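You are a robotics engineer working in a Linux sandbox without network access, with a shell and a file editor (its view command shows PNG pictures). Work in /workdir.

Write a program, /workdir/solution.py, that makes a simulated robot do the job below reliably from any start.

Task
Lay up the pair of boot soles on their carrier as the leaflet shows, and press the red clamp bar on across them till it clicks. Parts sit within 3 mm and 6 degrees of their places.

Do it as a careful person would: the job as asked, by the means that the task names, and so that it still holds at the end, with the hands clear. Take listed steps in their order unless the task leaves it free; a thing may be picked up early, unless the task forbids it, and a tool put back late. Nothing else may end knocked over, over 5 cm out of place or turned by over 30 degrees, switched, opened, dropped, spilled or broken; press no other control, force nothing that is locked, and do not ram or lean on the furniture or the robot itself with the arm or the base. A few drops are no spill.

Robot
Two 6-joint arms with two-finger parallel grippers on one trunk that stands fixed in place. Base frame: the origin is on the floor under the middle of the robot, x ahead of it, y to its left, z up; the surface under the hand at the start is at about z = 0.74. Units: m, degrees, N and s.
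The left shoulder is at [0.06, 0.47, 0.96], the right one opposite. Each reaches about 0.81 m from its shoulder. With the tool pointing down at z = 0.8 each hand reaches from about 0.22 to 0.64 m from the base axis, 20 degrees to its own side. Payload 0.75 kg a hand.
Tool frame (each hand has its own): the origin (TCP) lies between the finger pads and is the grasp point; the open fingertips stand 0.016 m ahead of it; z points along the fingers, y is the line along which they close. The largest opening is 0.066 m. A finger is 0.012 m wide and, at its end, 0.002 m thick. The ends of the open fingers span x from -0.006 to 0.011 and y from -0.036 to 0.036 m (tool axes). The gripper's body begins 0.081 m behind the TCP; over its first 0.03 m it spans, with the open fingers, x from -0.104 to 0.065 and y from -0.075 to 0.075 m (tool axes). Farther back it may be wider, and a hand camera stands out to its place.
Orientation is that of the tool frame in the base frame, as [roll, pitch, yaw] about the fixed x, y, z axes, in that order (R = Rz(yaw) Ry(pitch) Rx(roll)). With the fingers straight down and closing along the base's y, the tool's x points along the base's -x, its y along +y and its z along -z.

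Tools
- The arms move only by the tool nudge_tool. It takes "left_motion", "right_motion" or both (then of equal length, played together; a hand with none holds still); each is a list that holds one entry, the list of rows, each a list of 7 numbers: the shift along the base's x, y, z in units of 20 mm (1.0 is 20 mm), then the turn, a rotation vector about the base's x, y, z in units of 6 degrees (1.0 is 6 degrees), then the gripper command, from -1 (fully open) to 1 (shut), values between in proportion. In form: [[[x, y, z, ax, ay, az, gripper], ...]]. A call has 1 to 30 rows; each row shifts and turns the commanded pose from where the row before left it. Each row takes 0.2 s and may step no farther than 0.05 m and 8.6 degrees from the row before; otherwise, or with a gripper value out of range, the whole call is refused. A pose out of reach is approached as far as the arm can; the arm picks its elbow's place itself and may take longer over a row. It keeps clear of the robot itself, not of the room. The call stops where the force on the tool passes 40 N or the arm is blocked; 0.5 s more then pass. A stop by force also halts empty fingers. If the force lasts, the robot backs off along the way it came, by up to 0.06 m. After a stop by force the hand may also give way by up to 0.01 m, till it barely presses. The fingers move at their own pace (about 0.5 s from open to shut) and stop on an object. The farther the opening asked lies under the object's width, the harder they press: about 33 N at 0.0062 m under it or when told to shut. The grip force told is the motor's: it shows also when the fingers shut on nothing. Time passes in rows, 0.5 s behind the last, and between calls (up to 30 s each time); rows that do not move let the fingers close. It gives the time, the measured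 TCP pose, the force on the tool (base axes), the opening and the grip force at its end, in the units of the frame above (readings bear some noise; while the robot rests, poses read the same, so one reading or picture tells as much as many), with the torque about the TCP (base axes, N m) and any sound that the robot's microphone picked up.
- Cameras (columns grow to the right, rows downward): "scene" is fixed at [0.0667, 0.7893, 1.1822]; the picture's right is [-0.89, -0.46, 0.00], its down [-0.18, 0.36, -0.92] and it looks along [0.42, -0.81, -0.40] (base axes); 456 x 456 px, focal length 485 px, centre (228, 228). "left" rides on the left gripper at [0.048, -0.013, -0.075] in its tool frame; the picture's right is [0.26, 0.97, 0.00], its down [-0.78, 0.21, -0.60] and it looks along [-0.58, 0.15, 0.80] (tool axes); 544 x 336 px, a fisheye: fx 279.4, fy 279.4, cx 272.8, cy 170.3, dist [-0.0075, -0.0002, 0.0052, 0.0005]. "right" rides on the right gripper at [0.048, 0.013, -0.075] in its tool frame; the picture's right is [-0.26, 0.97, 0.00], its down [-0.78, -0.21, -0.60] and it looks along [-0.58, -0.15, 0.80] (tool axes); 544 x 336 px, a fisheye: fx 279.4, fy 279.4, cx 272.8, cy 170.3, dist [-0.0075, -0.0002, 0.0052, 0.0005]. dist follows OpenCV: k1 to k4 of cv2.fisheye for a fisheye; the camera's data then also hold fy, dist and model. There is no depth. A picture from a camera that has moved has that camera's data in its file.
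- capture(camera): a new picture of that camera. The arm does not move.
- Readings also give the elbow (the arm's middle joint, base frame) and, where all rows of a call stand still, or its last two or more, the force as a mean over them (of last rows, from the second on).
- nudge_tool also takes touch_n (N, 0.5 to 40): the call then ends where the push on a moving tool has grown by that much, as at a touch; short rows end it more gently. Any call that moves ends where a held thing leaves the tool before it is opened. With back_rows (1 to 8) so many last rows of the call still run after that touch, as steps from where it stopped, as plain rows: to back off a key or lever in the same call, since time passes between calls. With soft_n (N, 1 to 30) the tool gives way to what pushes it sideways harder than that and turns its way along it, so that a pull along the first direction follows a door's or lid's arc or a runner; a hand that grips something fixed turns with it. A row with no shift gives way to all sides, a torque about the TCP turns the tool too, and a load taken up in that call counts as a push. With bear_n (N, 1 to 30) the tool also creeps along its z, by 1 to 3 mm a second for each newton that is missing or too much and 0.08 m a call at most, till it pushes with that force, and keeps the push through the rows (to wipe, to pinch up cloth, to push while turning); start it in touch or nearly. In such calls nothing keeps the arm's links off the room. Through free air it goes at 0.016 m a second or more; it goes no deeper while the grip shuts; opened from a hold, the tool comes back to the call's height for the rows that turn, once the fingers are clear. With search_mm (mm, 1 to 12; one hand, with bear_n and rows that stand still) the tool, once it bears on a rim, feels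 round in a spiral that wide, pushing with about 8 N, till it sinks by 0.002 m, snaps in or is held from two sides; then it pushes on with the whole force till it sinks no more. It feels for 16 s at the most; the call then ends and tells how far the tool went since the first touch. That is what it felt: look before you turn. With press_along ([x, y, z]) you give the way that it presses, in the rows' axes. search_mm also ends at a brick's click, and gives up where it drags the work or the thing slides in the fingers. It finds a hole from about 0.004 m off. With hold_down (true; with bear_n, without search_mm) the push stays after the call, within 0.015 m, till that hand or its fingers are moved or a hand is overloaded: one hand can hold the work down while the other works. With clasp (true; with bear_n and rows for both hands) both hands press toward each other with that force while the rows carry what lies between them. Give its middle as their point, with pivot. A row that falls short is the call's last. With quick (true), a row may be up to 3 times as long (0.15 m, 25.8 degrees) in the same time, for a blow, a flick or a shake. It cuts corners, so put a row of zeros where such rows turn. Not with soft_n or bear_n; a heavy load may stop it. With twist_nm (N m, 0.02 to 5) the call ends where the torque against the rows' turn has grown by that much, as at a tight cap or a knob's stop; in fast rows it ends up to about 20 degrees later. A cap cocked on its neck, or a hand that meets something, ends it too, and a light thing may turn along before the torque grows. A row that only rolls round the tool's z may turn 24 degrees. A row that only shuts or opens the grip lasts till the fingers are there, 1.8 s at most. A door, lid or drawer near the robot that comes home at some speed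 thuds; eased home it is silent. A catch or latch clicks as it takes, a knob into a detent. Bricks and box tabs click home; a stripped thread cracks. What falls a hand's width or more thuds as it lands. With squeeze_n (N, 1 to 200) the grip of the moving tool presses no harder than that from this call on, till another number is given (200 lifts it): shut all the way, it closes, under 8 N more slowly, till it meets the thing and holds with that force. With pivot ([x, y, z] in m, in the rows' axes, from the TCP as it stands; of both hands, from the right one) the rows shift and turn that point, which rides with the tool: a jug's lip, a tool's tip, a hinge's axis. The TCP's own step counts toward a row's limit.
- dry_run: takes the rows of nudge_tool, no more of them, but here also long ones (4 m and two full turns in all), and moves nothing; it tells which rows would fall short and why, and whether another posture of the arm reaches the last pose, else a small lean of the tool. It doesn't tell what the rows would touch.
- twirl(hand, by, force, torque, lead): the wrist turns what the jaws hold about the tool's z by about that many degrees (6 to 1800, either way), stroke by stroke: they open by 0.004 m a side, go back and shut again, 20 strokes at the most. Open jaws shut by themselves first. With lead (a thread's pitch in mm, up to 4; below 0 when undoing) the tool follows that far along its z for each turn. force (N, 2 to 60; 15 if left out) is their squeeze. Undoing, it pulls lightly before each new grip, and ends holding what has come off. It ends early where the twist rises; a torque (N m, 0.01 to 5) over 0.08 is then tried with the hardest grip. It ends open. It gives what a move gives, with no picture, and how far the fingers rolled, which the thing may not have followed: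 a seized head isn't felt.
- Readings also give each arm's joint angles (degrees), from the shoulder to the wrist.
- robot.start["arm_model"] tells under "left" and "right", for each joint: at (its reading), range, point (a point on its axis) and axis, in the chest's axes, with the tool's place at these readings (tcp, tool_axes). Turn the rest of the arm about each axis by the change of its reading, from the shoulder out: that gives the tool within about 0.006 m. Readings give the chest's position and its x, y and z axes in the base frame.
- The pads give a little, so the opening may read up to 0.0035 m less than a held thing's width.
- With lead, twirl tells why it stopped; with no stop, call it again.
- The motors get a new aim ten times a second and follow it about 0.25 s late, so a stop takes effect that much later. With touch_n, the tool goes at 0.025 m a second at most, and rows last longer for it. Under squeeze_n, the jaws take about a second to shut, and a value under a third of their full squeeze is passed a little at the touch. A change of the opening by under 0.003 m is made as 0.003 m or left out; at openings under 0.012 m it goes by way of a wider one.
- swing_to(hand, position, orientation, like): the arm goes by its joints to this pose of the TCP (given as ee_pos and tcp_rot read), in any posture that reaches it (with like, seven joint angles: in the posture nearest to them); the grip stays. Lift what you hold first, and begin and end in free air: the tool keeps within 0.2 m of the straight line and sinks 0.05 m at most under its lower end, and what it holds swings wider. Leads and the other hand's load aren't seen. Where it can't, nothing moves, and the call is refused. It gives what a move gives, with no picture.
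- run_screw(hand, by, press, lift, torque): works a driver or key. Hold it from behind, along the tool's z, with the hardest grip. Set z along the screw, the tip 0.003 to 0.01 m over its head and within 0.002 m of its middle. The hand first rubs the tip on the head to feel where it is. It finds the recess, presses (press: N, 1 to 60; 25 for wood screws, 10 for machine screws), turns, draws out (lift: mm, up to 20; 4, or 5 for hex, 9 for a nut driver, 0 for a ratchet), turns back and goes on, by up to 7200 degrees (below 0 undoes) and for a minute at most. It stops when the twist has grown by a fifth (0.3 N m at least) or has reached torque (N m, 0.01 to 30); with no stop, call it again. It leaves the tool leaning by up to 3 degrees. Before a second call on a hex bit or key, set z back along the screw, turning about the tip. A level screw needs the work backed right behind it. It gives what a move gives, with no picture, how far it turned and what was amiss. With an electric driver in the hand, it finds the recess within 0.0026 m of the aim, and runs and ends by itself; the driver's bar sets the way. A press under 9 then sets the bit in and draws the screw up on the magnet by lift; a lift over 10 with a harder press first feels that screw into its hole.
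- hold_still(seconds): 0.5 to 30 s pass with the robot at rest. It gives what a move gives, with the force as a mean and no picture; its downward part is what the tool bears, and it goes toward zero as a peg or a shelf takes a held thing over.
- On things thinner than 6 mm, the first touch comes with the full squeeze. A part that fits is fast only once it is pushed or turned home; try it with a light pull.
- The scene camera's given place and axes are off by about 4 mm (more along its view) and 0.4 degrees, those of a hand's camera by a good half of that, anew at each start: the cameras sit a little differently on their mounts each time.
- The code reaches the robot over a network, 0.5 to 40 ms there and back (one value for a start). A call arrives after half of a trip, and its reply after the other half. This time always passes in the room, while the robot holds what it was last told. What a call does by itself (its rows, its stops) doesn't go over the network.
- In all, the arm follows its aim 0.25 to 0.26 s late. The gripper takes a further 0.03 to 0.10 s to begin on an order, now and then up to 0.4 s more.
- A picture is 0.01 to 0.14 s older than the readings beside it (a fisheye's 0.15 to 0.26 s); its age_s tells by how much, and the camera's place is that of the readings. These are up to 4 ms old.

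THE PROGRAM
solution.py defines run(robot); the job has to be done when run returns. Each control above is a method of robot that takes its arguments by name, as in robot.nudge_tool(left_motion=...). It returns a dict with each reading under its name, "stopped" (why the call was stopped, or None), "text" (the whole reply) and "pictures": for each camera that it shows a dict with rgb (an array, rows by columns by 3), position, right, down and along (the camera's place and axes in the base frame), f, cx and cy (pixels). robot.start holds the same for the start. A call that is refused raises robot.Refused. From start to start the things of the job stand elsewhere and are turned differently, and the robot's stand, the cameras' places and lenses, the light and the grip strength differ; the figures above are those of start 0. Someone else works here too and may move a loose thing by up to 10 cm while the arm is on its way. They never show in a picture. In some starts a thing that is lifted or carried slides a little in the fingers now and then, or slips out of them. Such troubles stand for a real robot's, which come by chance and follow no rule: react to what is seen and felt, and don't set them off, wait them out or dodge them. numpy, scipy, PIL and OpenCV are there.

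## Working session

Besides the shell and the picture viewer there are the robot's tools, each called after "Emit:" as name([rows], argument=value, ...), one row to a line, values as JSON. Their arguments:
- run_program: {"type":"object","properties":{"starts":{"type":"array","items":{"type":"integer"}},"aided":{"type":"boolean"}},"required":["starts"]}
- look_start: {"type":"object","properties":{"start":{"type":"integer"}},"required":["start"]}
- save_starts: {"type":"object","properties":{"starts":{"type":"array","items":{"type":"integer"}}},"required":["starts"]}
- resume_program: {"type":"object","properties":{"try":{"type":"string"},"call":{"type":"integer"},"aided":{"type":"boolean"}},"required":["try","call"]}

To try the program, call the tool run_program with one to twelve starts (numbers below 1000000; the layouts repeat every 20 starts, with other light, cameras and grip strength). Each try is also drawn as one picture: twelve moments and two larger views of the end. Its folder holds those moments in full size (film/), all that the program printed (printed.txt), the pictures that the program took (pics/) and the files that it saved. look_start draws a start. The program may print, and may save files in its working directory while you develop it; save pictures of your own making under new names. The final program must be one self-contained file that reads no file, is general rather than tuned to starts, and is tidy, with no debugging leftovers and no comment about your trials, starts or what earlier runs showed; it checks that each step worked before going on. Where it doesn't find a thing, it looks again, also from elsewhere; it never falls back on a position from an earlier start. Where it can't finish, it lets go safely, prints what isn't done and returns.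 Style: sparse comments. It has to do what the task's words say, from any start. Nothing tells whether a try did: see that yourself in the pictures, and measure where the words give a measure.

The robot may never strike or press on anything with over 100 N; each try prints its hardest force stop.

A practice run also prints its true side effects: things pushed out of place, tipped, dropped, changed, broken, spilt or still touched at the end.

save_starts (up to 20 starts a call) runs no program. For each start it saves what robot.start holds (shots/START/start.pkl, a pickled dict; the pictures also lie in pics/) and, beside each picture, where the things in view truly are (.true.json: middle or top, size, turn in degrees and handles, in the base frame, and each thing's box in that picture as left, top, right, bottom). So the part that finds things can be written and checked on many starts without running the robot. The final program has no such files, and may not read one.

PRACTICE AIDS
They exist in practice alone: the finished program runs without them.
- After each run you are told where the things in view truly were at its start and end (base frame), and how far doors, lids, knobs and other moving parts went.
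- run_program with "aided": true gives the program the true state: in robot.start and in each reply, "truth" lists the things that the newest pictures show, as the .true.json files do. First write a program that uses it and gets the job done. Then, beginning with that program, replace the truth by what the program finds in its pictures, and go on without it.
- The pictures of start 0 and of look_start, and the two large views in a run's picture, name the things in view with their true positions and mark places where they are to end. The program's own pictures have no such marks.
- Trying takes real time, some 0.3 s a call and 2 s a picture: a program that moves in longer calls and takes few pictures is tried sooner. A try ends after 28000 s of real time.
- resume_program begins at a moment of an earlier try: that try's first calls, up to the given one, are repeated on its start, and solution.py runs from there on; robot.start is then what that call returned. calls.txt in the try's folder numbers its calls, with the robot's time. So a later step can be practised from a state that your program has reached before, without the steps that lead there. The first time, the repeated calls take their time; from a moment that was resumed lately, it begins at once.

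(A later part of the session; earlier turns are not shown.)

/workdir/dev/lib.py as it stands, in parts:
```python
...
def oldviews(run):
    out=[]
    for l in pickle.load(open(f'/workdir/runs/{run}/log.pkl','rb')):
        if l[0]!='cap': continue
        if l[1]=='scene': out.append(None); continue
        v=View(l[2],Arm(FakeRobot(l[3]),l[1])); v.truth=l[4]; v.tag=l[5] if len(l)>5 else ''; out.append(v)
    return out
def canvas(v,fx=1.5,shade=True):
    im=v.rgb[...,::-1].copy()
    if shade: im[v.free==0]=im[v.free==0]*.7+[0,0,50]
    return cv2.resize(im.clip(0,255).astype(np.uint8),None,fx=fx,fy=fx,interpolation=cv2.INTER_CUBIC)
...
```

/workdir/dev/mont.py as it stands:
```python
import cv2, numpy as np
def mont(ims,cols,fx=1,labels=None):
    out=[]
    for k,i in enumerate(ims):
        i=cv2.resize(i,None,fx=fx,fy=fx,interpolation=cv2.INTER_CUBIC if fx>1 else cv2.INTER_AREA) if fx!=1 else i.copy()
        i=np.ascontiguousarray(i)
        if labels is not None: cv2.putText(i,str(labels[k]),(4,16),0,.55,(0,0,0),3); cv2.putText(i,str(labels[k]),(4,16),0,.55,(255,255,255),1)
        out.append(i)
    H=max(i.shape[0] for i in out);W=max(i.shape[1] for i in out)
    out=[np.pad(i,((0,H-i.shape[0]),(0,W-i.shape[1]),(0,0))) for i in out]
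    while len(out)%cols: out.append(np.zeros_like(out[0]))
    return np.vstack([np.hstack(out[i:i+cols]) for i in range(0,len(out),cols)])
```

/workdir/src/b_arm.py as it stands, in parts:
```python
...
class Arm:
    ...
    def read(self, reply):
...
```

```bash
cd /workdir && cat src/c_shapes.py src/e_colour.py
```

```text
# ---------------------------------------------------------------- shapes, each in its own frame with its underside at z = 0

TABLE, BOARD, SPACERS, PLATE, FLOOR, RIM, POST, PIN = 740.0, 749.0, 761.0, 750.5, 778.0, 782.0, 787.4, 798.3
SUNK = FLOOR - 6
SOLE = [(-149.8, 74.5), (-148.2, 61.8), (-142.6, 50.4), (-133.4, 41.4), (-120.9, 35.3), (-104.8, 32.1), (-83.3, 31.9), (-54.0, 34.5),
        (-30.7, 38.2), (-15.5, 38.6), (-1.6, 33.2), (16.4, 23.0), (35.7, 14.6), (55.1, 10.1), (76.4, 8.7), (96.7, 10.4), (113.7, 14.9),
        (127.6, 22.2), (138.3, 32.1), (145.6, 43.8), (148.8, 56.4), (147.6, 69.4), (142.2, 82.4), (133.1, 94.1), (120.3, 104.1),
        (103.6, 112.1), (83.6, 117.8), (62.8, 120.7), (41.4, 119.7), (9.8, 114.9), (-18.0, 112.5), (-46.8, 113.2), (-80.6, 115.9),
        (-103.0, 116.0), (-119.5, 113.1), (-132.5, 107.1), (-142.0, 98.4), (-147.8, 87.4)]
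HEEL_GROOVE = [(0, 33.67), (15.38, 33.81), (30.63, 31.9), (44.79, 26.1), (55.02, 14.85), (58.43, 0)]
TOE_GROOVE = [(0, 45.57), (15.28, 42.15), (29.88, 36.53), (42.66, 27.57), (51.91, 15.02), (55.82, 0)]
# x, y, z and yaw of each place in the left sole, in the carrier's frame; the right sole mirrors them
PLACES = {'heel cushion': (-104, 73.96, SUNK, 0), 'shank': (-22.06, 74.38, SUNK, -2.31), 'forefoot pad': (69.29, 64.26, SUNK, -7),
          'heel counter': (-83, 73.94, SUNK, 180), 'toe guard': (84.85, 62.44, SUNK, -6.49), 'insole': (0, 70, RIM, 0)}


def place(kind, side):
    if kind == 'clamp bar':
        return level(0, 0, POST, 90)
    x, y, z, yaw = PLACES[kind]
    return level(x, y * side, z, yaw * side)


def spline(points, count, closed=False, cut=0):
    P = np.vstack([points, points[:1]]) if closed else np.array(points, float)
    s = np.r_[0, np.cumsum(norm(np.diff(P, axis=0)))]
    P = CubicSpline(s, P, bc_type='periodic' if closed else 'not-a-knot')(np.linspace(0, s[-1], 600))
    s = np.r_[0, np.cumsum(norm(np.diff(P, axis=0)))]
    at = np.linspace(cut, s[-1] - cut, count, endpoint=not closed)
    return np.stack([np.interp(at, s, c) for c in P.T], 1)


def horseshoe(half, count, cut=0):
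    return spline(np.vstack([np.multiply(half, [1, -1]), half[-2::-1]]), count, cut=cut)


def circle(radius, count):
    a = np.linspace(0, 2 * np.pi, count, endpoint=False)
    return radius * np.c_[np.cos(a), np.sin(a)]


def trapezoid(length, rear, front, radius, count):
    V = np.array([(-length, -rear), (length, -front), (length, front), (-length, rear)]) / 2
    P = []
    for before, corner, after in zip(np.roll(V, 1, 0), V, np.roll(V, -1, 0)):
        u, v = unit(before - corner), unit(after - corner)
        half = np.arccos(u @ v) / 2
        a = np.arctan2(u[0], -u[1]) + np.linspace(0, np.pi - 2 * half, 12)
        P += list(corner + unit(u + v) * radius / np.sin(half) + radius * np.c_[np.cos(a), np.sin(a)])
    P = np.array(P + P[:1])
    s = np.r_[0, np.cumsum(norm(np.diff(P, axis=0)))]
    return np.stack([np.interp(np.linspace(0, s[-1], count, endpoint=False), s, c) for c in P.T], 1)


def tangents(P, closed=True):
    return unit(np.roll(P, -1, 0) - np.roll(P, 1, 0) if closed else np.gradient(P, axis=0, edge_order=2))


def normals(P, closed=True):
    return tangents(P, closed)[:, ::-1] * [1, -1]


def lifted(P, z):
    return np.c_[P, np.broadcast_to(z, len(P))]


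class Shape:
    """A plate, flat or bent: rings around its border, the way out of it there, and convex cells that fill it."""

    def __init__(self, rings, out, cells, inside, outside):
        self.rings, self.out, self.cells, self.inside, self.outside = rings, out, cells, inside, outside
        self.along = tangents(rings.mean(1))
        self.points = np.vstack([rings[::2, 0], rings[::2, -1]])
        self.centre = (self.points.min(0) + self.points.max(0)) / 2
        self.foot = self.points[self.points[:, 2] < 0.01]

    def edges(self, eye):
        side = unit(np.cross(self.along, self.rings.mean(1) - eye))
        side *= np.sign((side * self.out).sum(1))[:, None]
        outermost = np.einsum('nij,nj->ni', self.rings, side).argmax(1)
        return self.rings[np.arange(len(side)), outermost], self.along, side


def slab(outline, height, bevel, slices=1):
    n = normals(outline)
    rings = np.stack([lifted(outline - n * inset, z) for inset, z in ((bevel, 0), (0, bevel), (0, height - bevel), (bevel, height))], 1)
    cuts = np.linspace(outline[:, 0].min(), outline[:, 0].max(), slices + 1)
    slack = norm(outline[1] - outline[0])
    cells = [rings[(outline[:, 0] > a - slack) & (outline[:, 0] < b + slack)].reshape(-1, 3) for a, b in zip(cuts, cuts[1:])]
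    return Shape(rings, lifted(n, 0), cells, lifted(np.vstack([outline - n * 2.5, outline - n * 6]), height), lifted(outline + n * 6, height))


class Wall(Shape):
    def __init__(self, groove, offset, thickness, flare, cut, heights, bow):
        u = np.linspace(-1, 1, 49)
        curve = horseshoe(groove, len(u), cut)
        n = normals(curve, False)
        self.base = curve + n * (offset + thickness / 2 + bow[0] * u ** 2 + bow[1] * u ** 4)[:, None]
        self.normal, self.flare = n, flare
        self.height = CubicSpline(np.linspace(-1, 1, 9), np.r_[heights[::-1], heights[1:]])(u)

        def sheet(share, out=0):
            return lifted(self.base + n * (out + flare * self.height * share)[:, None], self.height * share)

        rise = np.linspace(0, 1, 9)[1:-1]
        faces = [np.vstack([sheet(0, d), [sheet(s, d)[-1] for s in rise], sheet(1, d)[::-1], [sheet(s, d)[0] for s in rise[::-1]]])
                 for d in (-thickness / 2, thickness / 2)]
        ends, up = lifted(tangents(curve, False), 0), np.tile([0, 0, 1], (len(u), 1))
        out = np.vstack([-up, [ends[-1]] * len(rise), up, [-ends[0]] * len(rise)])
        corners = np.stack([sheet(s, d) for s in (0, 1) for d in (-thickness / 2, thickness / 2)], 1)
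        cells = [corners[k:k + 3].reshape(-1, 3) for k in range(0, len(u) - 1, 2)]
        inside = np.vstack([sheet(s)[1:-1] for s in (0.15, 0.5, 0.85)])
        outside = np.vstack([sheet(0.15, 12), sheet(0.15, -12), sheet(0.85, 12), sheet(0.85, -12), sheet(1) + [0, 0, 10]])
        super().__init__(np.stack(faces, 1), out, cells, inside, outside)


def insole(side):
    sole = spline(SOLE, 200, True)
    outline = (sole - normals(sole) * 9.3 - [0, PLACES['insole'][1]]) * [1, side]
    return slab(outline[::side], 5, 0.3, 24)


SHAPES = {'heel cushion': slab(circle(19, 60), 10, 0.7), 'shank': slab(trapezoid(90, 18, 18, 6, 110), 10, 0.7),
          'forefoot pad': slab(trapezoid(52, 42, 60.2, 10.5, 96), 10, 0.7), 'clamp bar': slab(trapezoid(210, 24, 24, 1, 180), 14, 0.5),
          'heel counter': Wall(HEEL_GROOVE, 0.91, 2.33, 0.076, 2.35, [50.6, 48.6, 42.7, 34.6, 22.4], (-0.1, -0.34)),
          'toe guard': Wall(TOE_GROOVE, 0.9, 2.26, 0.049, 1.9, [33.5, 32.5, 29.6, 25.4, 17.8], (0, -0.25)),
          'left insole': insole(1), 'right insole': insole(-1)}


class Carrier:
    """The edges of both soles; each is lighter on its inner side."""
    cells = ()

    def __init__(self):
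        self.sole = spline(SOLE, 200, True)
        self.pockets = {'heel cushion': circle(19.5, 40), 'shank': trapezoid(91.13, 19.23, 19.23, 6.8, 70),
                        'forefoot pad': trapezoid(53.1, 43.1, 61.44, 11.05, 60)}
        curves = [(np.eye(4), lifted(self.sole, RIM), normals(self.sole), False)]
        curves += [(place(kind, 1), lifted(P, 6), -normals(P), False) for kind, P in self.pockets.items()]
        for kind, half in (('heel counter', HEEL_GROOVE), ('toe guard', TOE_GROOVE)):
            P = horseshoe(half, 50, 2)
            curves.append((place(kind, 1), lifted(P, 6), normals(P, False), True))
        both = lambda parts: np.vstack([np.vstack(parts) * [1, side, 1] for side in (1, -1)])
        self.points = both([apply(T, P) for T, P, _, _ in curves])
        self.out = both([lifted(n, 0) @ T[:3, :3].T for T, _, n, _ in curves])
        self.groove = np.tile(np.concatenate([[groove] * len(P) for _, P, _, groove in curves]), 2)
        self.centre = np.array([0, 0, FLOOR])
        self.inside = both([lifted(self.sole - normals(self.sole) * 14, RIM)])
        self.outside = both([lifted(self.sole + normals(self.sole) * 7, RIM)])

    def edges(self, eye):
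        sight = eye - self.points
        seen = ~self.groove | ((sight * self.out).sum(1) < 0.85 * sight[:, 2])
        return self.points[seen], np.cross([0, 0, 1], self.out[seen]), self.out[seen]


CARRIER = Carrier()
FINGERTIP = np.array([2.4, 0, 17.3])
# one finger in the tool's frame, y counted from its pad
WEDGE = np.array([(7.2, 0.2, 17.6), (7.8, 2, 17.6), (-2.5, 0.2, 17.6), (-3, 2, 17.6), (19.3, 27.4, -40), (21, 6.5, -47), (-29.8, 7.9, -60), (-24, 28, -60)])
BOSS = np.array([(x, y, z) for y in (6.3, 26.5) for x, z in [*(circle(9, 12) + [20.5, -51]), (22, -74), (-24, -74), (-24, -58)]])


def fingers(cell, opening):
    return [(cell + [0, opening / 2, 0]) * [1, side, 1] for side in (1, -1)]


class Fingers:
    """The straight edges of the open fingers."""
    cells = ()
    centre = FINGERTIP

    def __init__(self, opening):
        lines = [(WEDGE[a], WEDGE[b], np.linspace(lo, hi, n), out) for a, b, lo, hi, n, out in
                 ((1, 4, 0.04, 0.6, 24, (1, 0, 0)), (2, 6, 0.04, 0.75, 24, (0, -1, 0)), (0, 2, 0.25, 0.75, 6, (0, -1, 1)))]
        self.points = np.vstack(fingers(np.vstack([a + (b - a) * t[:, None] for a, b, t, _ in lines]), opening))
        self.along = np.vstack(fingers(np.vstack([[unit(b - a)] * len(t) for a, b, t, _ in lines]), 0))
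        self.out = np.vstack(fingers(np.vstack([[out] * len(t) for _, _, t, out in lines]), 0))

    def edges(self, eye):
        return self.points, self.along, self.out


def likeness(rgb, name):
    r, g, b = np.moveaxis(np.log(rgb + 6), -1, 0)
    light = (r + g + b) / 3
    if name == 'light':
        return ramp(light, np.log(30), np.log(200))
    if name == 'dark':
        return ramp(light, np.log(150), np.log(20))
    return 0 * light
```

```bash
cd /workdir && cat src/d_vision.py dev/lib.py dev/e8.py
```

```text
# ---------------------------------------------------------------- pictures


def mount(hand):
    s = SIDE[hand]
    return shift(47.7, -12.8 * s, -74.8) @ turn(2, -14.85 * s) @ turn(1, -36.64) @ turn(2, 90)


def ramp(value, zero, one):
    return np.clip((value - zero) / (one - zero), 0, 1)


def sample(image, uv):
    flat = np.clip(uv, -9, 9999).reshape(-1, 2).astype(np.float32)
    rows = np.resize(flat, (-(-len(flat) // 1024) or 1, 1024, 2))
    values = cv2.remap(image, rows, None, cv2.INTER_LINEAR, borderMode=cv2.BORDER_REPLICATE)
    return values.reshape(-1, *image.shape[2:])[:len(flat)].reshape(uv.shape[:-1] + image.shape[2:])


class View:
    """A hand camera's picture. Its pose, T, is the best estimate of the true one."""

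    def __init__(self, picture, arm):
        self.hand, self.opening = arm.hand, arm.opening
        self.rgb = picture['rgb'].astype(np.float32)
        self.focal, self.middle, self.dist = np.array([picture['f'], picture['fy']]), np.array([picture['cx'], picture['cy']]), picture['dist']
        axes = Rotation.from_matrix(np.array([picture['right'], picture['down'], picture['along']]).T).as_matrix()
        self.T = pose(axes, np.array(picture['position']) * 1000)
        self.q = arm.q + np.linalg.lstsq(jacobian(arm.hand, arm.q), gap_between(self.T @ inv(mount(arm.hand)), fk(arm.hand, arm.q)), rcond=None)[0]
        self.white = np.ones(3)
        self.frame = np.zeros(self.rgb.shape[:2], np.uint8)
        v, u = np.indices(self.frame.shape)
        self.frame[3:-3, 3:-3] = 1
        self.frame[np.hypot(u - self.middle[0], v - self.middle[1]) > 295] = 0
        self.free = self.frame
        self.likeness = {}

    def project(self, X, T=np.eye(4)):
        c = apply(inv(self.T) @ T, X)
        r = norm(c[..., :2]) + 1e-9
        a = np.minimum(np.arctan2(r, c[..., 2]), 1.6)
        return c[..., :2] * (a * np.polyval([*self.dist[::-1], 1], a * a) / r)[..., None] * self.focal + self.middle

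    def paint(self, cells, T, grow=0, scale=1):
        mask = np.zeros(np.multiply(self.frame.shape, scale), np.uint8)
        for cell in cells:
            uv = (self.project(cell, T) + 0.5) * scale - 0.5
            cv2.fillConvexPoly(mask, cv2.convexHull((uv * 16).astype(np.int32)), 1, 8, 4)
        return cv2.dilate(mask, cv2.getStructuringElement(cv2.MORPH_ELLIPSE, (2 * grow + 1,) * 2))

    def hide_fingers(self, tool):
        cells = [(c[:, None] + (c - c[:, None]) * np.array([0, 0.25, 0.5])[:, None, None, None]).reshape(-1, 3) for c in fingers(WEDGE, self.opening)]
        self.free = self.frame & ~self.paint(cells, tool, 3) & ~self.paint(fingers(BOSS, self.opening), tool, 5) & 1

    def colour(self, name):
        """How much each pixel looks like a thing of that colour, 0 to 1."""
        if name not in self.likeness:
            self.likeness[name] = likeness(cv2.GaussianBlur(self.rgb, (0, 0), 0.7) / self.white.astype(np.float32), name).astype(np.float32)
        return self.likeness[name]


def outline(view, shape, T, free):
    """The visible edge points of a shape, their pixels, and the outward normals there."""
    X, along, out = shape.edges(apply(inv(T), view.T[:3, 3]))
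    uv = view.project(X, T)
    n = unit(view.project(X + along * 0.01, T) - uv)[:, ::-1] * [1, -1]
    spread = (n * (view.project(X + out * 0.01, T) - uv)).sum(1) * 100
    n *= np.sign(spread)[:, None]
    seen = (sample(free, uv) > 0) & (abs(spread) > 0.4)
    if shape.cells:
        seen &= sample(view.paint(shape.cells, T, scale=2), (uv + n * 1.5) * 2 + 0.5) == 0
    return X[seen], uv[seen], n[seen]


def find_edges(view, colour, uv, n, reach):
    """Offset along each normal to the likeliest edge, and whether there is one."""
    s = np.arange(-reach - 2.5, reach + 2.6, 0.5)
    line = uv[:, None] + n[:, None] * s[:, None]
    slope = gaussian_filter1d(sample(view.rgb, line), 1.2, axis=1, order=1) * 2
    if colour in ('light', 'dark'):
        strength = slope.mean(2) * (1 if colour == 'dark' else -1)
        worth = 1
    else:
        strength = norm(slope) / 1.7
        like = sample(view.colour(colour), line)
        worth = 0.15 + np.clip(np.roll(like, 4, 1) - np.roll(like, -4, 1), 0, 1)
    peak = (strength > np.roll(strength, 1, 1)) & (strength >= np.roll(strength, -1, 1)) & (strength > 2.5) & (abs(s) <= reach)
    score = np.where(peak, worth * np.sqrt(abs(strength)) * np.exp(-1.5 * (s / reach) ** 2), 0)
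    k = score.argmax(1).clip(1, len(s) - 2)
    a, b, c = (strength[np.arange(len(k)), k + d] for d in (-1, 0, 1))
    return s[k] + (0.25 * (a - c) / np.minimum(a - 2 * b + c, -1e-6)).clip(-0.5, 0.5), score.max(1) > 0


class Fit:
    """Pose of a shape refined on its edges in some views. A prior is a pose and its spread in the axes of a frame."""

    def __init__(self, views, shape, colour, T, spread, prior=None, frame=None, free=None, reaches=(6, 5, 4, 3, 2, 2)):
        prior = T if prior is None else prior
        frame = pose(np.eye(3), apply(prior, shape.centre)) if frame is None else frame
        free = free or [view.free for view in views]
        stiffness = np.diag(1 / np.square(spread))
        self.T = T
        for reach in reaches:
            away = gap_between(inv(frame) @ self.T @ inv(prior) @ frame, np.eye(4))
            H, b, misses = stiffness.copy(), -stiffness @ away, []
            for view, mask in zip(views, free):
                X, uv, n = outline(view, shape, self.T, mask)
                if len(X) < 3:
                    continue
                offset, found = find_edges(view, colour, uv, n, reach)
                X = apply(inv(frame) @ self.T, X)
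                G = np.stack([((view.project(X + d * 0.01, frame) - uv) * n).sum(1) * 100 for d in np.eye(3)], 1)
                J = np.hstack([G, np.radians(np.cross(X, G))])
                weight = found / (1 + (offset / (0.25 * reach)) ** 2) / (0.4 * reach) ** 2
                H += J.T * weight @ J
                b += J.T * weight @ offset
                misses += list(np.where(found, abs(offset), 9))
            self.T = frame @ twist(np.linalg.solve(H, b)) @ inv(frame) @ self.T
        self.count = len(misses)
        self.share = np.sum(np.exp(-0.5 * np.square(np.divide(misses, 0.8 if len(views) == 1 else 1.3)))) / (self.count + 5)
        self.spread = np.sqrt(np.diag(inv(H)))


def lock(views, shape, colour, T, span, spread, frame=None, free=None, tries=3):
    """Search the poses within a span of T for the shape's contrast, and refine the best of them."""
    frame = pose(np.eye(3), apply(T, shape.centre)) if frame is None else frame
    free = free or [view.free for view in views]
    steps = [np.linspace(-s, s, 2 * int(min(np.ceil(s / 2), 6)) + 1) for s in span]
    d = np.stack(np.meshgrid(*steps), -1).reshape(-1, 6)
    guesses = frame @ shift(*d.T[:3]) @ turn(0, d[:, 3]) @ turn(1, d[:, 4]) @ turn(2, d[:, 5]) @ inv(frame) @ T
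    score = np.zeros(len(d))
    for view, mask in zip(views, free):
        X, _, n = outline(view, shape, T, mask)
        pick = slice(None, None, len(X) // 120 + 1)
        like, uv = cv2.GaussianBlur(view.colour(colour), (0, 0), 1.5), view.project(X[pick], guesses)
        score += (np.tanh(3 * (sample(like, uv - 3 * n[pick]) - sample(like, uv + 3 * n[pick]))) * sample(mask, uv)).sum(1)
    score -= 1e-3 * norm(d)
    fits = []
    for _ in range(tries):
        best = score.argmax()
        fits.append(Fit(views, shape, colour, guesses[best], spread, T, frame, free))
        score[abs(d - d[best]).max(1) < 3.1] = -np.inf
        if fits[-1].share > 0.8 or np.isinf(score).all():
            break
    return max(fits, key=lambda fit: fit.share)


def search(views, shape, colour, z, box, yaws, count=3, cell=2.5):
    """Level poses at height z, anywhere in a box of the table, at which all views show the shape's colour and none around it."""
    x, y = np.meshgrid(np.arange(box[0], box[1], cell), np.arange(box[2], box[3], cell), indexing='ij')
    points = np.vstack([shape.inside, shape.outside])
    weights = np.r_[np.full(len(shape.inside), 1 / len(shape.inside)), np.full(len(shape.outside), -1 / len(shape.outside))]
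    floors = np.round((points[:, 2] - points[0, 2]) / 8) * 8 + points[0, 2]
    centre = shape.centre * [1, 1, 0]
    half = int(norm(points[:, :2] - centre[:2]).max() / cell) + 2
    scores = np.zeros((len(yaws),) + x.shape, np.float32)
    for floor in np.unique(floors):
        uvs = [view.project(np.stack([x, y, np.full_like(x, z + floor)], -1)) for view in views]
        like = np.array([sample(view.colour(colour), uv) for view, uv in zip(views, uvs)])
        seen = np.array([sample(view.free, uv) for view, uv in zip(views, uvs)]) > 0
        layer = np.where(seen.any(0), (np.where(seen, like, 9).min(0) + (like * seen).sum(0) / np.maximum(seen.sum(0), 1)) / 2, 0.2)
        for score, yaw in zip(scores, yaws):
            kernel = np.zeros((2 * half + 1,) * 2, np.float32)
            i, j, _ = (np.round(apply(turn(2, yaw), points[floors == floor] - centre) / cell).astype(int) + half).T
            np.add.at(kernel, (i, j), weights[floors == floor])
            score += cv2.filter2D(layer.astype(np.float32), -1, kernel)
    found = []
    for _ in range(count):
        k, i, j = np.unravel_index(scores.argmax(), scores.shape)
        found.append((scores[k, i, j], level(x[i, j], y[i, j], z, yaws[k]) @ shift(*-centre)))
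        scores[abs(wrap(np.array(yaws) - yaws[k])) < 35, max(i - 5, 0):i + 6, max(j - 5, 0):j + 6] = -9
    return found


# ---------------------------------------------------------------- where the arms and the carrier truly are


class Calibration:
    """Kalman filter over each arm's joint offsets, flex and camera mount, and the carrier's x, y and yaw."""
    SPREAD = [2, 2, 2, 3, 3, 3] + [0.08, 0.15, 0.5, 1.0] + [0.2, 0.2, 0.2, 0.3, 0.3, 0.3]

    def __init__(self):
        self.x = np.zeros(2 * len(self.SPREAD) + 3)
        self.P = np.diag(np.square(self.SPREAD * 2 + [0, 0, 0]))
        self.mounts = {hand: mount(hand) for hand in SIDE}

    def block(self, hand):
        return np.arange(len(self.SPREAD)) + len(self.SPREAD) * (hand == 'right')

    def offsets(self, hand, q, x=None):
        own = (self.x if x is None else x)[self.block(hand)]
        return own[:6] + np.r_[0, own[6:10], 0] * (gravity(hand, q) - [0, 8, 4, 0, 0, 0])

    def tool(self, hand, q, x=None):
        return fk(hand, q + self.offsets(hand, q, x))

    def mount(self, hand, x=None):
        return shift(*FINGERTIP) @ twist((self.x if x is None else x)[self.block(hand)][10:]) @ shift(*-FINGERTIP) @ self.mounts[hand]

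    def camera(self, view, x=None):
        return self.tool(view.hand, view.q, x) @ self.mount(view.hand, x)

    def reading(self, hand, q):
        """What the joints read when they truly stand at q."""
        return q - self.offsets(hand, q - self.offsets(hand, q))

    def carrier(self, x=None):
        a, b, yaw = (self.x if x is None else x)[-3:]
        return level(a, b, 0, yaw)

    def loosen(self, mm, T=None):
        if T is not None:
            self.x[-3:] = T[0, 3], T[1, 3], heading(T)
        self.P[-3:, -3:] += np.diag([mm, mm, mm / 4]) ** 2

    def update(self, view, seen):
        """Take in where the camera was seen to be in the carrier's frame."""
        miss = lambda x: gap_between(seen, inv(self.carrier(x)) @ self.camera(view, x))
        x = self.x.copy()
        for _ in range(2):
            r = miss(x)
            H = np.zeros((6, len(x)))
            for k in [*self.block(view.hand), -3, -2, -1]:
                H[:, k] = (r - miss(x + np.eye(len(x))[k] * 1e-3)) * 1e3
            K = self.P @ H.T @ inv(H @ self.P @ H.T + np.diag([0.4] * 3 + [0.1] * 3) ** 2)
            x = self.x + K @ (r + H @ (x - self.x))
        self.x, self.P = x, self.P - K @ H @ self.P
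        self.P = (self.P + self.P.T) / 2
import glob, pickle, json, sys, time
for f in sorted(glob.glob('/workdir/src/[a-y]_*.py')): exec(compile(open(f).read(),f,'exec'))
exec(open('/workdir/dev/mont.py').read())
np.set_printoptions(precision=2,suppress=True,linewidth=190)
TRACE=[]
class FakeRobot:
    def __init__(s,r): s.start=r
def oldviews(run):
    out=[]
    for l in pickle.load(open(f'/workdir/runs/{run}/log.pkl','rb')):
        if l[0]!='cap': continue
        if l[1]=='scene': out.append(None); continue
        v=View(l[2],Arm(FakeRobot(l[3]),l[1])); v.truth=l[4]; v.tag=l[5] if len(l)>5 else ''; out.append(v)
    return out
def canvas(v,fx=1.5,shade=True):
    im=v.rgb[...,::-1].copy()
    if shade: im[v.free==0]=im[v.free==0]*.7+[0,0,50]
    return cv2.resize(im.clip(0,255).astype(np.uint8),None,fx=fx,fy=fx,interpolation=cv2.INTER_CUBIC)
def dots(im,v,shape,T,col=(0,0,255),free=None):
    fx=im.shape[1]/544
    for u in (outline(v,shape,T,v.free if free is None else free)[1]+.5)*fx-.5: cv2.circle(im,(int(u[0]*16),int(u[1]*16)),9,col,-1,cv2.LINE_AA,4)
    return im

TRACE=[]
import pickle
def gaze(hand,target,distance,spin):
    target=np.array(target,float); d=target-shoulder(hand); az=np.degrees(np.arctan2(d[1],d[0])); eye=mount(hand)[:3,3]
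    for lean in (0,10,20,30,40):
        R=(turn(2,az)@turn(1,-lean)@turn(2,spin)@DOWN)[:3,:3]
        q,short=ik(hand,pose(R,target-R@(eye+distance*unit(FINGERTIP-eye))),25)
        if short<15: break
    return q
def run(robot):
    np.set_printoptions(precision=2,suppress=True,linewidth=200)
    cal=Calibration(); arms={h:Arm(robot,h) for h in SIDE}; log=[]; first=True
    park={h:ik(h,shift(360,420*s,1000)@DOWN)[0] for h,s in SIDE.items()}
    for h in SIDE: arms[h].sync(park[h])
    for h,s in SIDE.items():
        a=arms[h]; C=shift(500,0,0) if first else cal.carrier()
        for k,(x,y,d,spin) in enumerate([(0,30,330,140),(-40,60,230,0),(30,50,220,-80),(40,60,200,110),(80,260,320,100),(0,330,330,0),(-70,260,320,-100)]):
            q=gaze(h,apply(C,[x,y*s,770]),d,spin*s); a.follow(np.linspace(a.q,q,int(abs(q-a.q).max()/7.5)+5)[1:])
            r=robot.capture(camera=h); a.reply.pop('truth',None); log.append(('cap',h,r['pictures'][h],a.reply,r.get('truth'),'survey'))
            v=View(r['pictures'][h],a)
            if k==0:
                v.T=mount(h); f=lock([v],Fingers(v.opening),'dark',np.eye(4),[4,4,4,0,0,0],[3,3,3,.01,.01,.01],free=[v.frame]); cal.mounts[h]=inv(f.T)@mount(h); o=[f.share,*f.T[:3,3]]
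            v.T=cal.camera(v); v.hide_fingers(cal.tool(h,v.q))
            if k==0:
                c=search([v],CARRIER,'light',0,(300,750,-250,250),np.arange(-12,13,3),2)
                f=lock([v],CARRIER,'light',c[0][1],[4,4,0,6,6,0],[20,20,20,5,5,5],tries=6)
                if first: cal.loosen(40,f.T); first=False
            else: f=lock([v],CARRIER,'light',cal.carrier(),[10,10,0,0,0,2],[10,10,5,3,3,3])
            if f.share>.6: cal.update(v,inv(f.T)@v.T); C=cal.carrier()
            o.append(f.share)
        print(np.array(o)); a.follow(np.linspace(a.q,park[h],20)[1:])
    print(cal.x[-3:]); pickle.dump(log,open('log.pkl','wb'))
```

```bash
cd /workdir && cat dev/mont.py dev/e7.py dev/t.py; ls runs/012_start21 runs/012_start21/pics | head -40; python3 -c "
import pickle
l=pickle.load(open('runs/012_start21/log.pkl','rb'))
import json
for t in l[4][4]: print(json.dumps(t)[:400])
"
```

```text
import cv2, numpy as np
def mont(ims,cols,fx=1,labels=None):
    out=[]
    for k,i in enumerate(ims):
        i=cv2.resize(i,None,fx=fx,fy=fx,interpolation=cv2.INTER_CUBIC if fx>1 else cv2.INTER_AREA) if fx!=1 else i.copy()
        i=np.ascontiguousarray(i)
        if labels is not None: cv2.putText(i,str(labels[k]),(4,16),0,.55,(0,0,0),3); cv2.putText(i,str(labels[k]),(4,16),0,.55,(255,255,255),1)
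        out.append(i)
    H=max(i.shape[0] for i in out);W=max(i.shape[1] for i in out)
    out=[np.pad(i,((0,H-i.shape[0]),(0,W-i.shape[1]),(0,0))) for i in out]
    while len(out)%cols: out.append(np.zeros_like(out[0]))
    return np.vstack([np.hstack(out[i:i+cols]) for i in range(0,len(out),cols)])

TRACE=[]
import pickle
DELTA={'left':np.array([0.527, 0.784, -1.11, -0.303, 2.082, 0.42]),'right':np.array([1.328, 0.423, -0.17, -3.575, -1.051, -1.464])}
TIP=np.array([2.5,0,17.])
HEEL=np.array([(0,33.67),(15.38,33.81),(30.63,31.9),(44.79,26.1),(55.02,14.85),(58.43,0)]); TOE=np.array([(0,45.57),(15.28,42.15),(29.88,36.53),(42.66,27.57),(51.91,15.02),(55.82,0)])
def wallframe(C,u,h,flare):
    C=np.vstack([C*[1,-1],C[-2::-1]]); cs=CubicSpline(np.linspace(-1,1,11),C); p=cs(u); t=unit(cs(u,1)); n=np.array([t[1],-t[0]])
    return level(*(p+n*(2.05+flare*h)),h,np.degrees(np.arctan2(t[1],t[0])))@turn(0,np.degrees(np.arctan(flare)))
def G(F,l,flip): return F@turn(1,-l)@DOWN@turn(2,180*flip)@shift(*-TIP)
class X:
    def __init__(s,robot,h): s.a=Arm(robot,h); s.h=h; s.robot=robot; s.log=[]
    def Q(s,T): return ik(s.h,shift(z=-2.65)@T,8)[0]-DELTA[s.h]
    def T(s): return shift(z=2.65)@fk(s.h,s.a.q+DELTA[s.h])
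    def go(s,T,n=None):
        q=s.Q(T); n=n or int(abs(q-s.a.q).max()/6)+4; s.a.follow(np.linspace(s.a.q,q,n+1)[1:])
    def line(s,T,n=4,**kw):
        C=s.T(); d=gap_between(T,C); s.a.follow([s.Q(shift(*(-d[:3]*(1-k/n)))@T) for k in range(1,n+1)],**kw)
    def jaws(s,mm):
        s.a.grip=float(np.clip(1-2*mm/66,-1,1)); s.a.send([s.a.aim]*4); print('jaws',mm,s.a.opening,s.a.reply[s.h+'_gripper_force'])
    def cap(s,tag,c=None):
        r=s.robot.capture(camera=c or s.h); s.a.reply.pop('truth',None); s.log.append(('cap',c or s.h,r['pictures'][c or s.h],s.a.reply,r.get('truth'),tag,s.a.q.copy()))
    def pick(s,P,g,w,name):
        T=P@g; s.go(shift(z=75)@T); s.jaws(w); s.cap(name+' high'); s.line(shift(z=30)@T); s.cap(name+' low'); s.line(T,5); print(name,'pick err',gap_between(s.T(),T)); s.cap(name+' open'); s.jaws(0); s.cap(name+' shut'); s.line(shift(z=75)@T,5); s.cap(name+' up')
    def poke(s,T,d,name,depth=3):
        T=shift(*d,0)@T; s.line(shift(z=6+8)@T,2); e0=gap_between(s.T()@shift(*TIP),shift(-d[0],-d[1],0)@T@shift(*TIP)); s.line(shift(z=6-depth)@T,4); e=gap_between(s.T()@shift(*TIP),shift(-d[0],-d[1],0)@T@shift(*TIP)); print(name,d,e0[:3],e,s.a.force); return e[2]<4.3
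    def search(s,T,d):
        s.line(shift(z=14)@T,2); s.line(shift(*d,8.5)@T,3)
        r=s.robot.nudge_tool(**{s.h+'_motion':[[[0,0,0,0,0,0,1]]*2]},bear_n=8,search_mm=4,press_along=[0,0,-1]); t0=s.a.reply['clock']; s.a.read(r); print('search',r['clock']-t0,gap_between(s.T()@shift(*TIP),T@shift(*TIP)),r['text'].split('\n')[-1]); s.a.aim=s.a.q-s.a.spring(s.a.q)[0]
def run(robot):
    np.set_printoptions(precision=1,suppress=True,linewidth=200)
    x=X(robot,'left'); x.a.sync(x.Q(shift(440,250,930)@DOWN)); C=shift(488,0,0)
    g=G(level(0,0,4.5,-20),20,1); x.pick(level(442,195,749,0),g,52,'cushion'); T=C@level(-104,73.96,772,0)@g
    x.go(shift(z=55)@T); x.cap('cushion over'); x.line(shift(z=12)@T); x.cap('cushion hover')
    for d in [(0,0),(0,0),(1,0),(-1,0),(0,1),(0,-1),(1,1),(-1,1),(1,-1),(-1,-1),(2,0),(-2,0),(0,2),(0,-2),(1.5,1.5),(-1.5,1.5),(1.5,-1.5),(-1.5,-1.5),(0,0),(0,0)]:
        ok=x.poke(T,d,'cushion'); x.cap('cushion poke')
    x.search(T,(2,1.5)); x.cap('cushion searched'); x.jaws(46); x.cap('cushion released')
    x.line(shift(z=60)@T); x.cap('cushion after')
    x.a.sync(x.Q(shift(440,250,930)@DOWN))
    g=G(level(0,0,4,0),0,0); x.pick(level(478,278,749,0),g,34,'shank'); T=C@level(-22.06,74.38,772,-2.31)@g
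    x.go(shift(z=55)@T); x.line(shift(z=12)@T); x.cap('shank hover')
    for d in [(0,0),(0,0),(1,0),(-1,0),(0,1),(0,-1),(2,0),(-2,0),(0,2),(0,-2)]:
        ok=x.poke(T,d,'shank'); x.cap('shank poke')
    x.search(T,(1,2)); x.cap('shank searched'); x.jaws(26); x.line(shift(z=60)@T); x.cap('shank after')
    pickle.dump(x.log,open('log.pkl','wb'))
exec(open('/workdir/dev/lib.py').read())
V=oldviews('004_start0'); cal=Calibration(); ims=[]
for h,ids in (('left',list(range(0,19))),('right',list(range(39,45)))):
    vs=[V[k] for k in ids]
    for v in vs: v.T=mount(h)
    f=lock(vs[:4],Fingers(66),'dark',np.eye(4),[4,4,4,0,0,0],[3,3,3,.01,.01,.01],free=[v.frame for v in vs[:4]]); print(h,gap_between(f.T,np.eye(4)),f.share,f.spread)
    cal.mounts[h]=inv(f.T)@mount(h)
    for k in ids:
        v=V[k]; v.T=cal.camera(v); v.hide_fingers(cal.tool(h,v.q)); t=time.time()
        if k in (0,39):
            c=search([v],CARRIER,'light',0,(300,750,-250,250),np.arange(-12,13,3),2); print([(s,T[:2,3],heading(T)) for s,T in c],time.time()-t)
            f=lock([v],CARRIER,'light',c[0][1],[4,4,0,6,6,0],[20,20,20,5,5,5],tries=6)
            if k==0: cal.loosen(40,f.T)
        else: f=lock([v],CARRIER,'light',cal.carrier(),[10,10,0,0,0,2],[10,10,5,3,3,3])
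        seen=inv(f.T)@v.T; e=gap_between(seen,inv(cal.carrier())@v.T)
        if f.share>.6: cal.update(v,seen)
        print(k,f.count,round(f.share,2),e,round(time.time()-t,2))
        if k in (0,6,14,39,41,44): ims.append(dots(canvas(v,1.2),v,CARRIER,f.T))
print(cal.x[:16],cal.x[16:32],cal.x[-3:]); cv2.imwrite('v/a.png',mont(ims,3))
runs/012_start21:
calls.txt
film
film.png
log.pkl
pics
printed.txt
solution.py

runs/012_start21/pics:
000_left.json
000_left.png
000_right.json
000_right.png
000_scene.json
000_scene.png
005_left.json
005_left.png
008_left.json
008_left.png
010_left.json
010_left.png
014_left.json
014_left.png
016_left.json
016_left.png
019_left.json
019_left.png
022_left.json
022_left.png
027_right.json
027_right.png
030_right.json
030_right.png
032_right.json
032_right.png
036_right.json
036_right.png
038_right.json
038_right.png
{"name": "sole carrier", "centre": [0.538, -0.05, 0.769], "size": [0.27, 0.33, 0.058], "yaw": -90.0, "tilt": 0, "foot_top_z": [0.74, 0.798]}
{"name": "heel counter", "centre": [0.396, 0.161, 0.775], "size": [0.078, 0.064, 0.052], "yaw": 35.0, "tilt": 0, "foot_top_z": [0.749, 0.801]}
{"name": "toe guard", "centre": [0.69, 0.163, 0.765], "size": [0.098, 0.06, 0.034], "yaw": 176.0, "tilt": 9, "foot_top_z": [0.74, 0.79]}
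{"name": "heel cushion", "centre": [0.498, 0.131, 0.754], "size": [0.038, 0.038, 0.01], "yaw": -25.0, "tilt": 0, "foot_top_z": [0.749, 0.759]}
{"name": "nylon shank", "centre": [0.56, 0.228, 0.754], "size": [0.018, 0.09, 0.01], "yaw": -94.0, "tilt": 0, "foot_top_z": [0.749, 0.759]}
{"name": "forefoot pad", "centre": [0.583, 0.15, 0.754], "size": [0.056, 0.052, 0.01], "yaw": -90.0, "tilt": 0, "foot_top_z": [0.749, 0.759]}
{"name": "left insole", "centre": [0.537, -0.429, 0.763], "size": [0.094, 0.281, 0.005], "yaw": -90.0, "tilt": 0, "foot_top_z": [0.761, 0.766]}
{"name": "heel counter", "centre": [0.43, -0.272, 0.775], "size": [0.078, 0.064, 0.052], "yaw": 78.0, "tilt": 0, "foot_top_z": [0.749, 0.801]}
{"name": "toe guard", "centre": [0.714, -0.285, 0.764], "size": [0.098, 0.06, 0.034], "yaw": -98.0, "tilt": 16, "foot_top_z": [0.737, 0.79]}
{"name": "heel cushion", "centre": [0.532, -0.279, 0.754], "size": [0.038, 0.038, 0.01], "yaw": 85.0, "tilt": 0, "foot_top_z": [0.749, 0.759]}
{"name": "nylon shank", "centre": [0.528, -0.328, 0.754], "size": [0.018, 0.09, 0.01], "yaw": -90.0, "tilt": 0, "foot_top_z": [0.749, 0.759]}
{"name": "forefoot pad", "centre": [0.619, -0.246, 0.754], "size": [0.056, 0.052, 0.01], "yaw": -176.0, "tilt": 0, "foot_top_z": [0.749, 0.759]}
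{"name": "right insole", "centre": [0.537, 0.329, 0.763], "size": [0.094, 0.281, 0.005], "yaw": -90.0, "tilt": 0, "foot_top_z": [0.761, 0.766]}
{"name": "clamp bar", "centre": [0.573, -0.514, 0.756], "size": [0.21, 0.024, 0.014], "yaw": -178.0, "tilt": 0, "foot_top_z": [0.749, 0.763]}
{"name": "sole parts board", "centre": [0.538, 0.24, 0.75], "size": [0.28, 0.33, 0.021], "yaw": -90.0, "tilt": 0, "foot_top_z": [0.74, 0.761]}
{"name": "sole parts board", "centre": [0.538, -0.36, 0.75], "size": [0.32, 0.33, 0.021], "yaw": -90.0, "tilt": 0, "foot_top_z": [0.74, 0.761]}
```

View /workdir/start0/pics/000_scene.png

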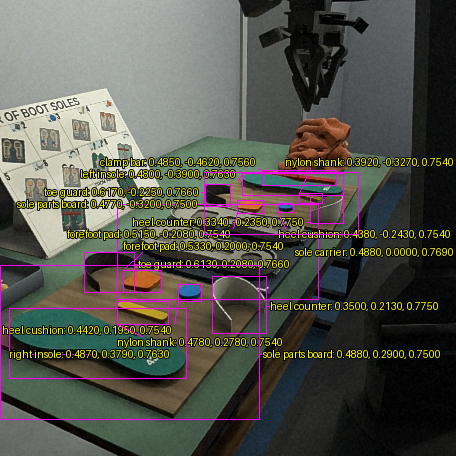

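```bash
cd /workdir && cat > dev/t.py <<'E'
exec(open('/workdir/dev/lib.py').read())
ims=[]
for s in (21,22,25,32,37,39):
    V=oldviews(f'012_start{s}')
    ims+=[canvas(V[k],0.6,False) for k in (4,5,6,11,12,13)]
cv2.imwrite('v/a.png',mont(ims,6))
E
python3 dev/t.py
```

```text
(no output)
```

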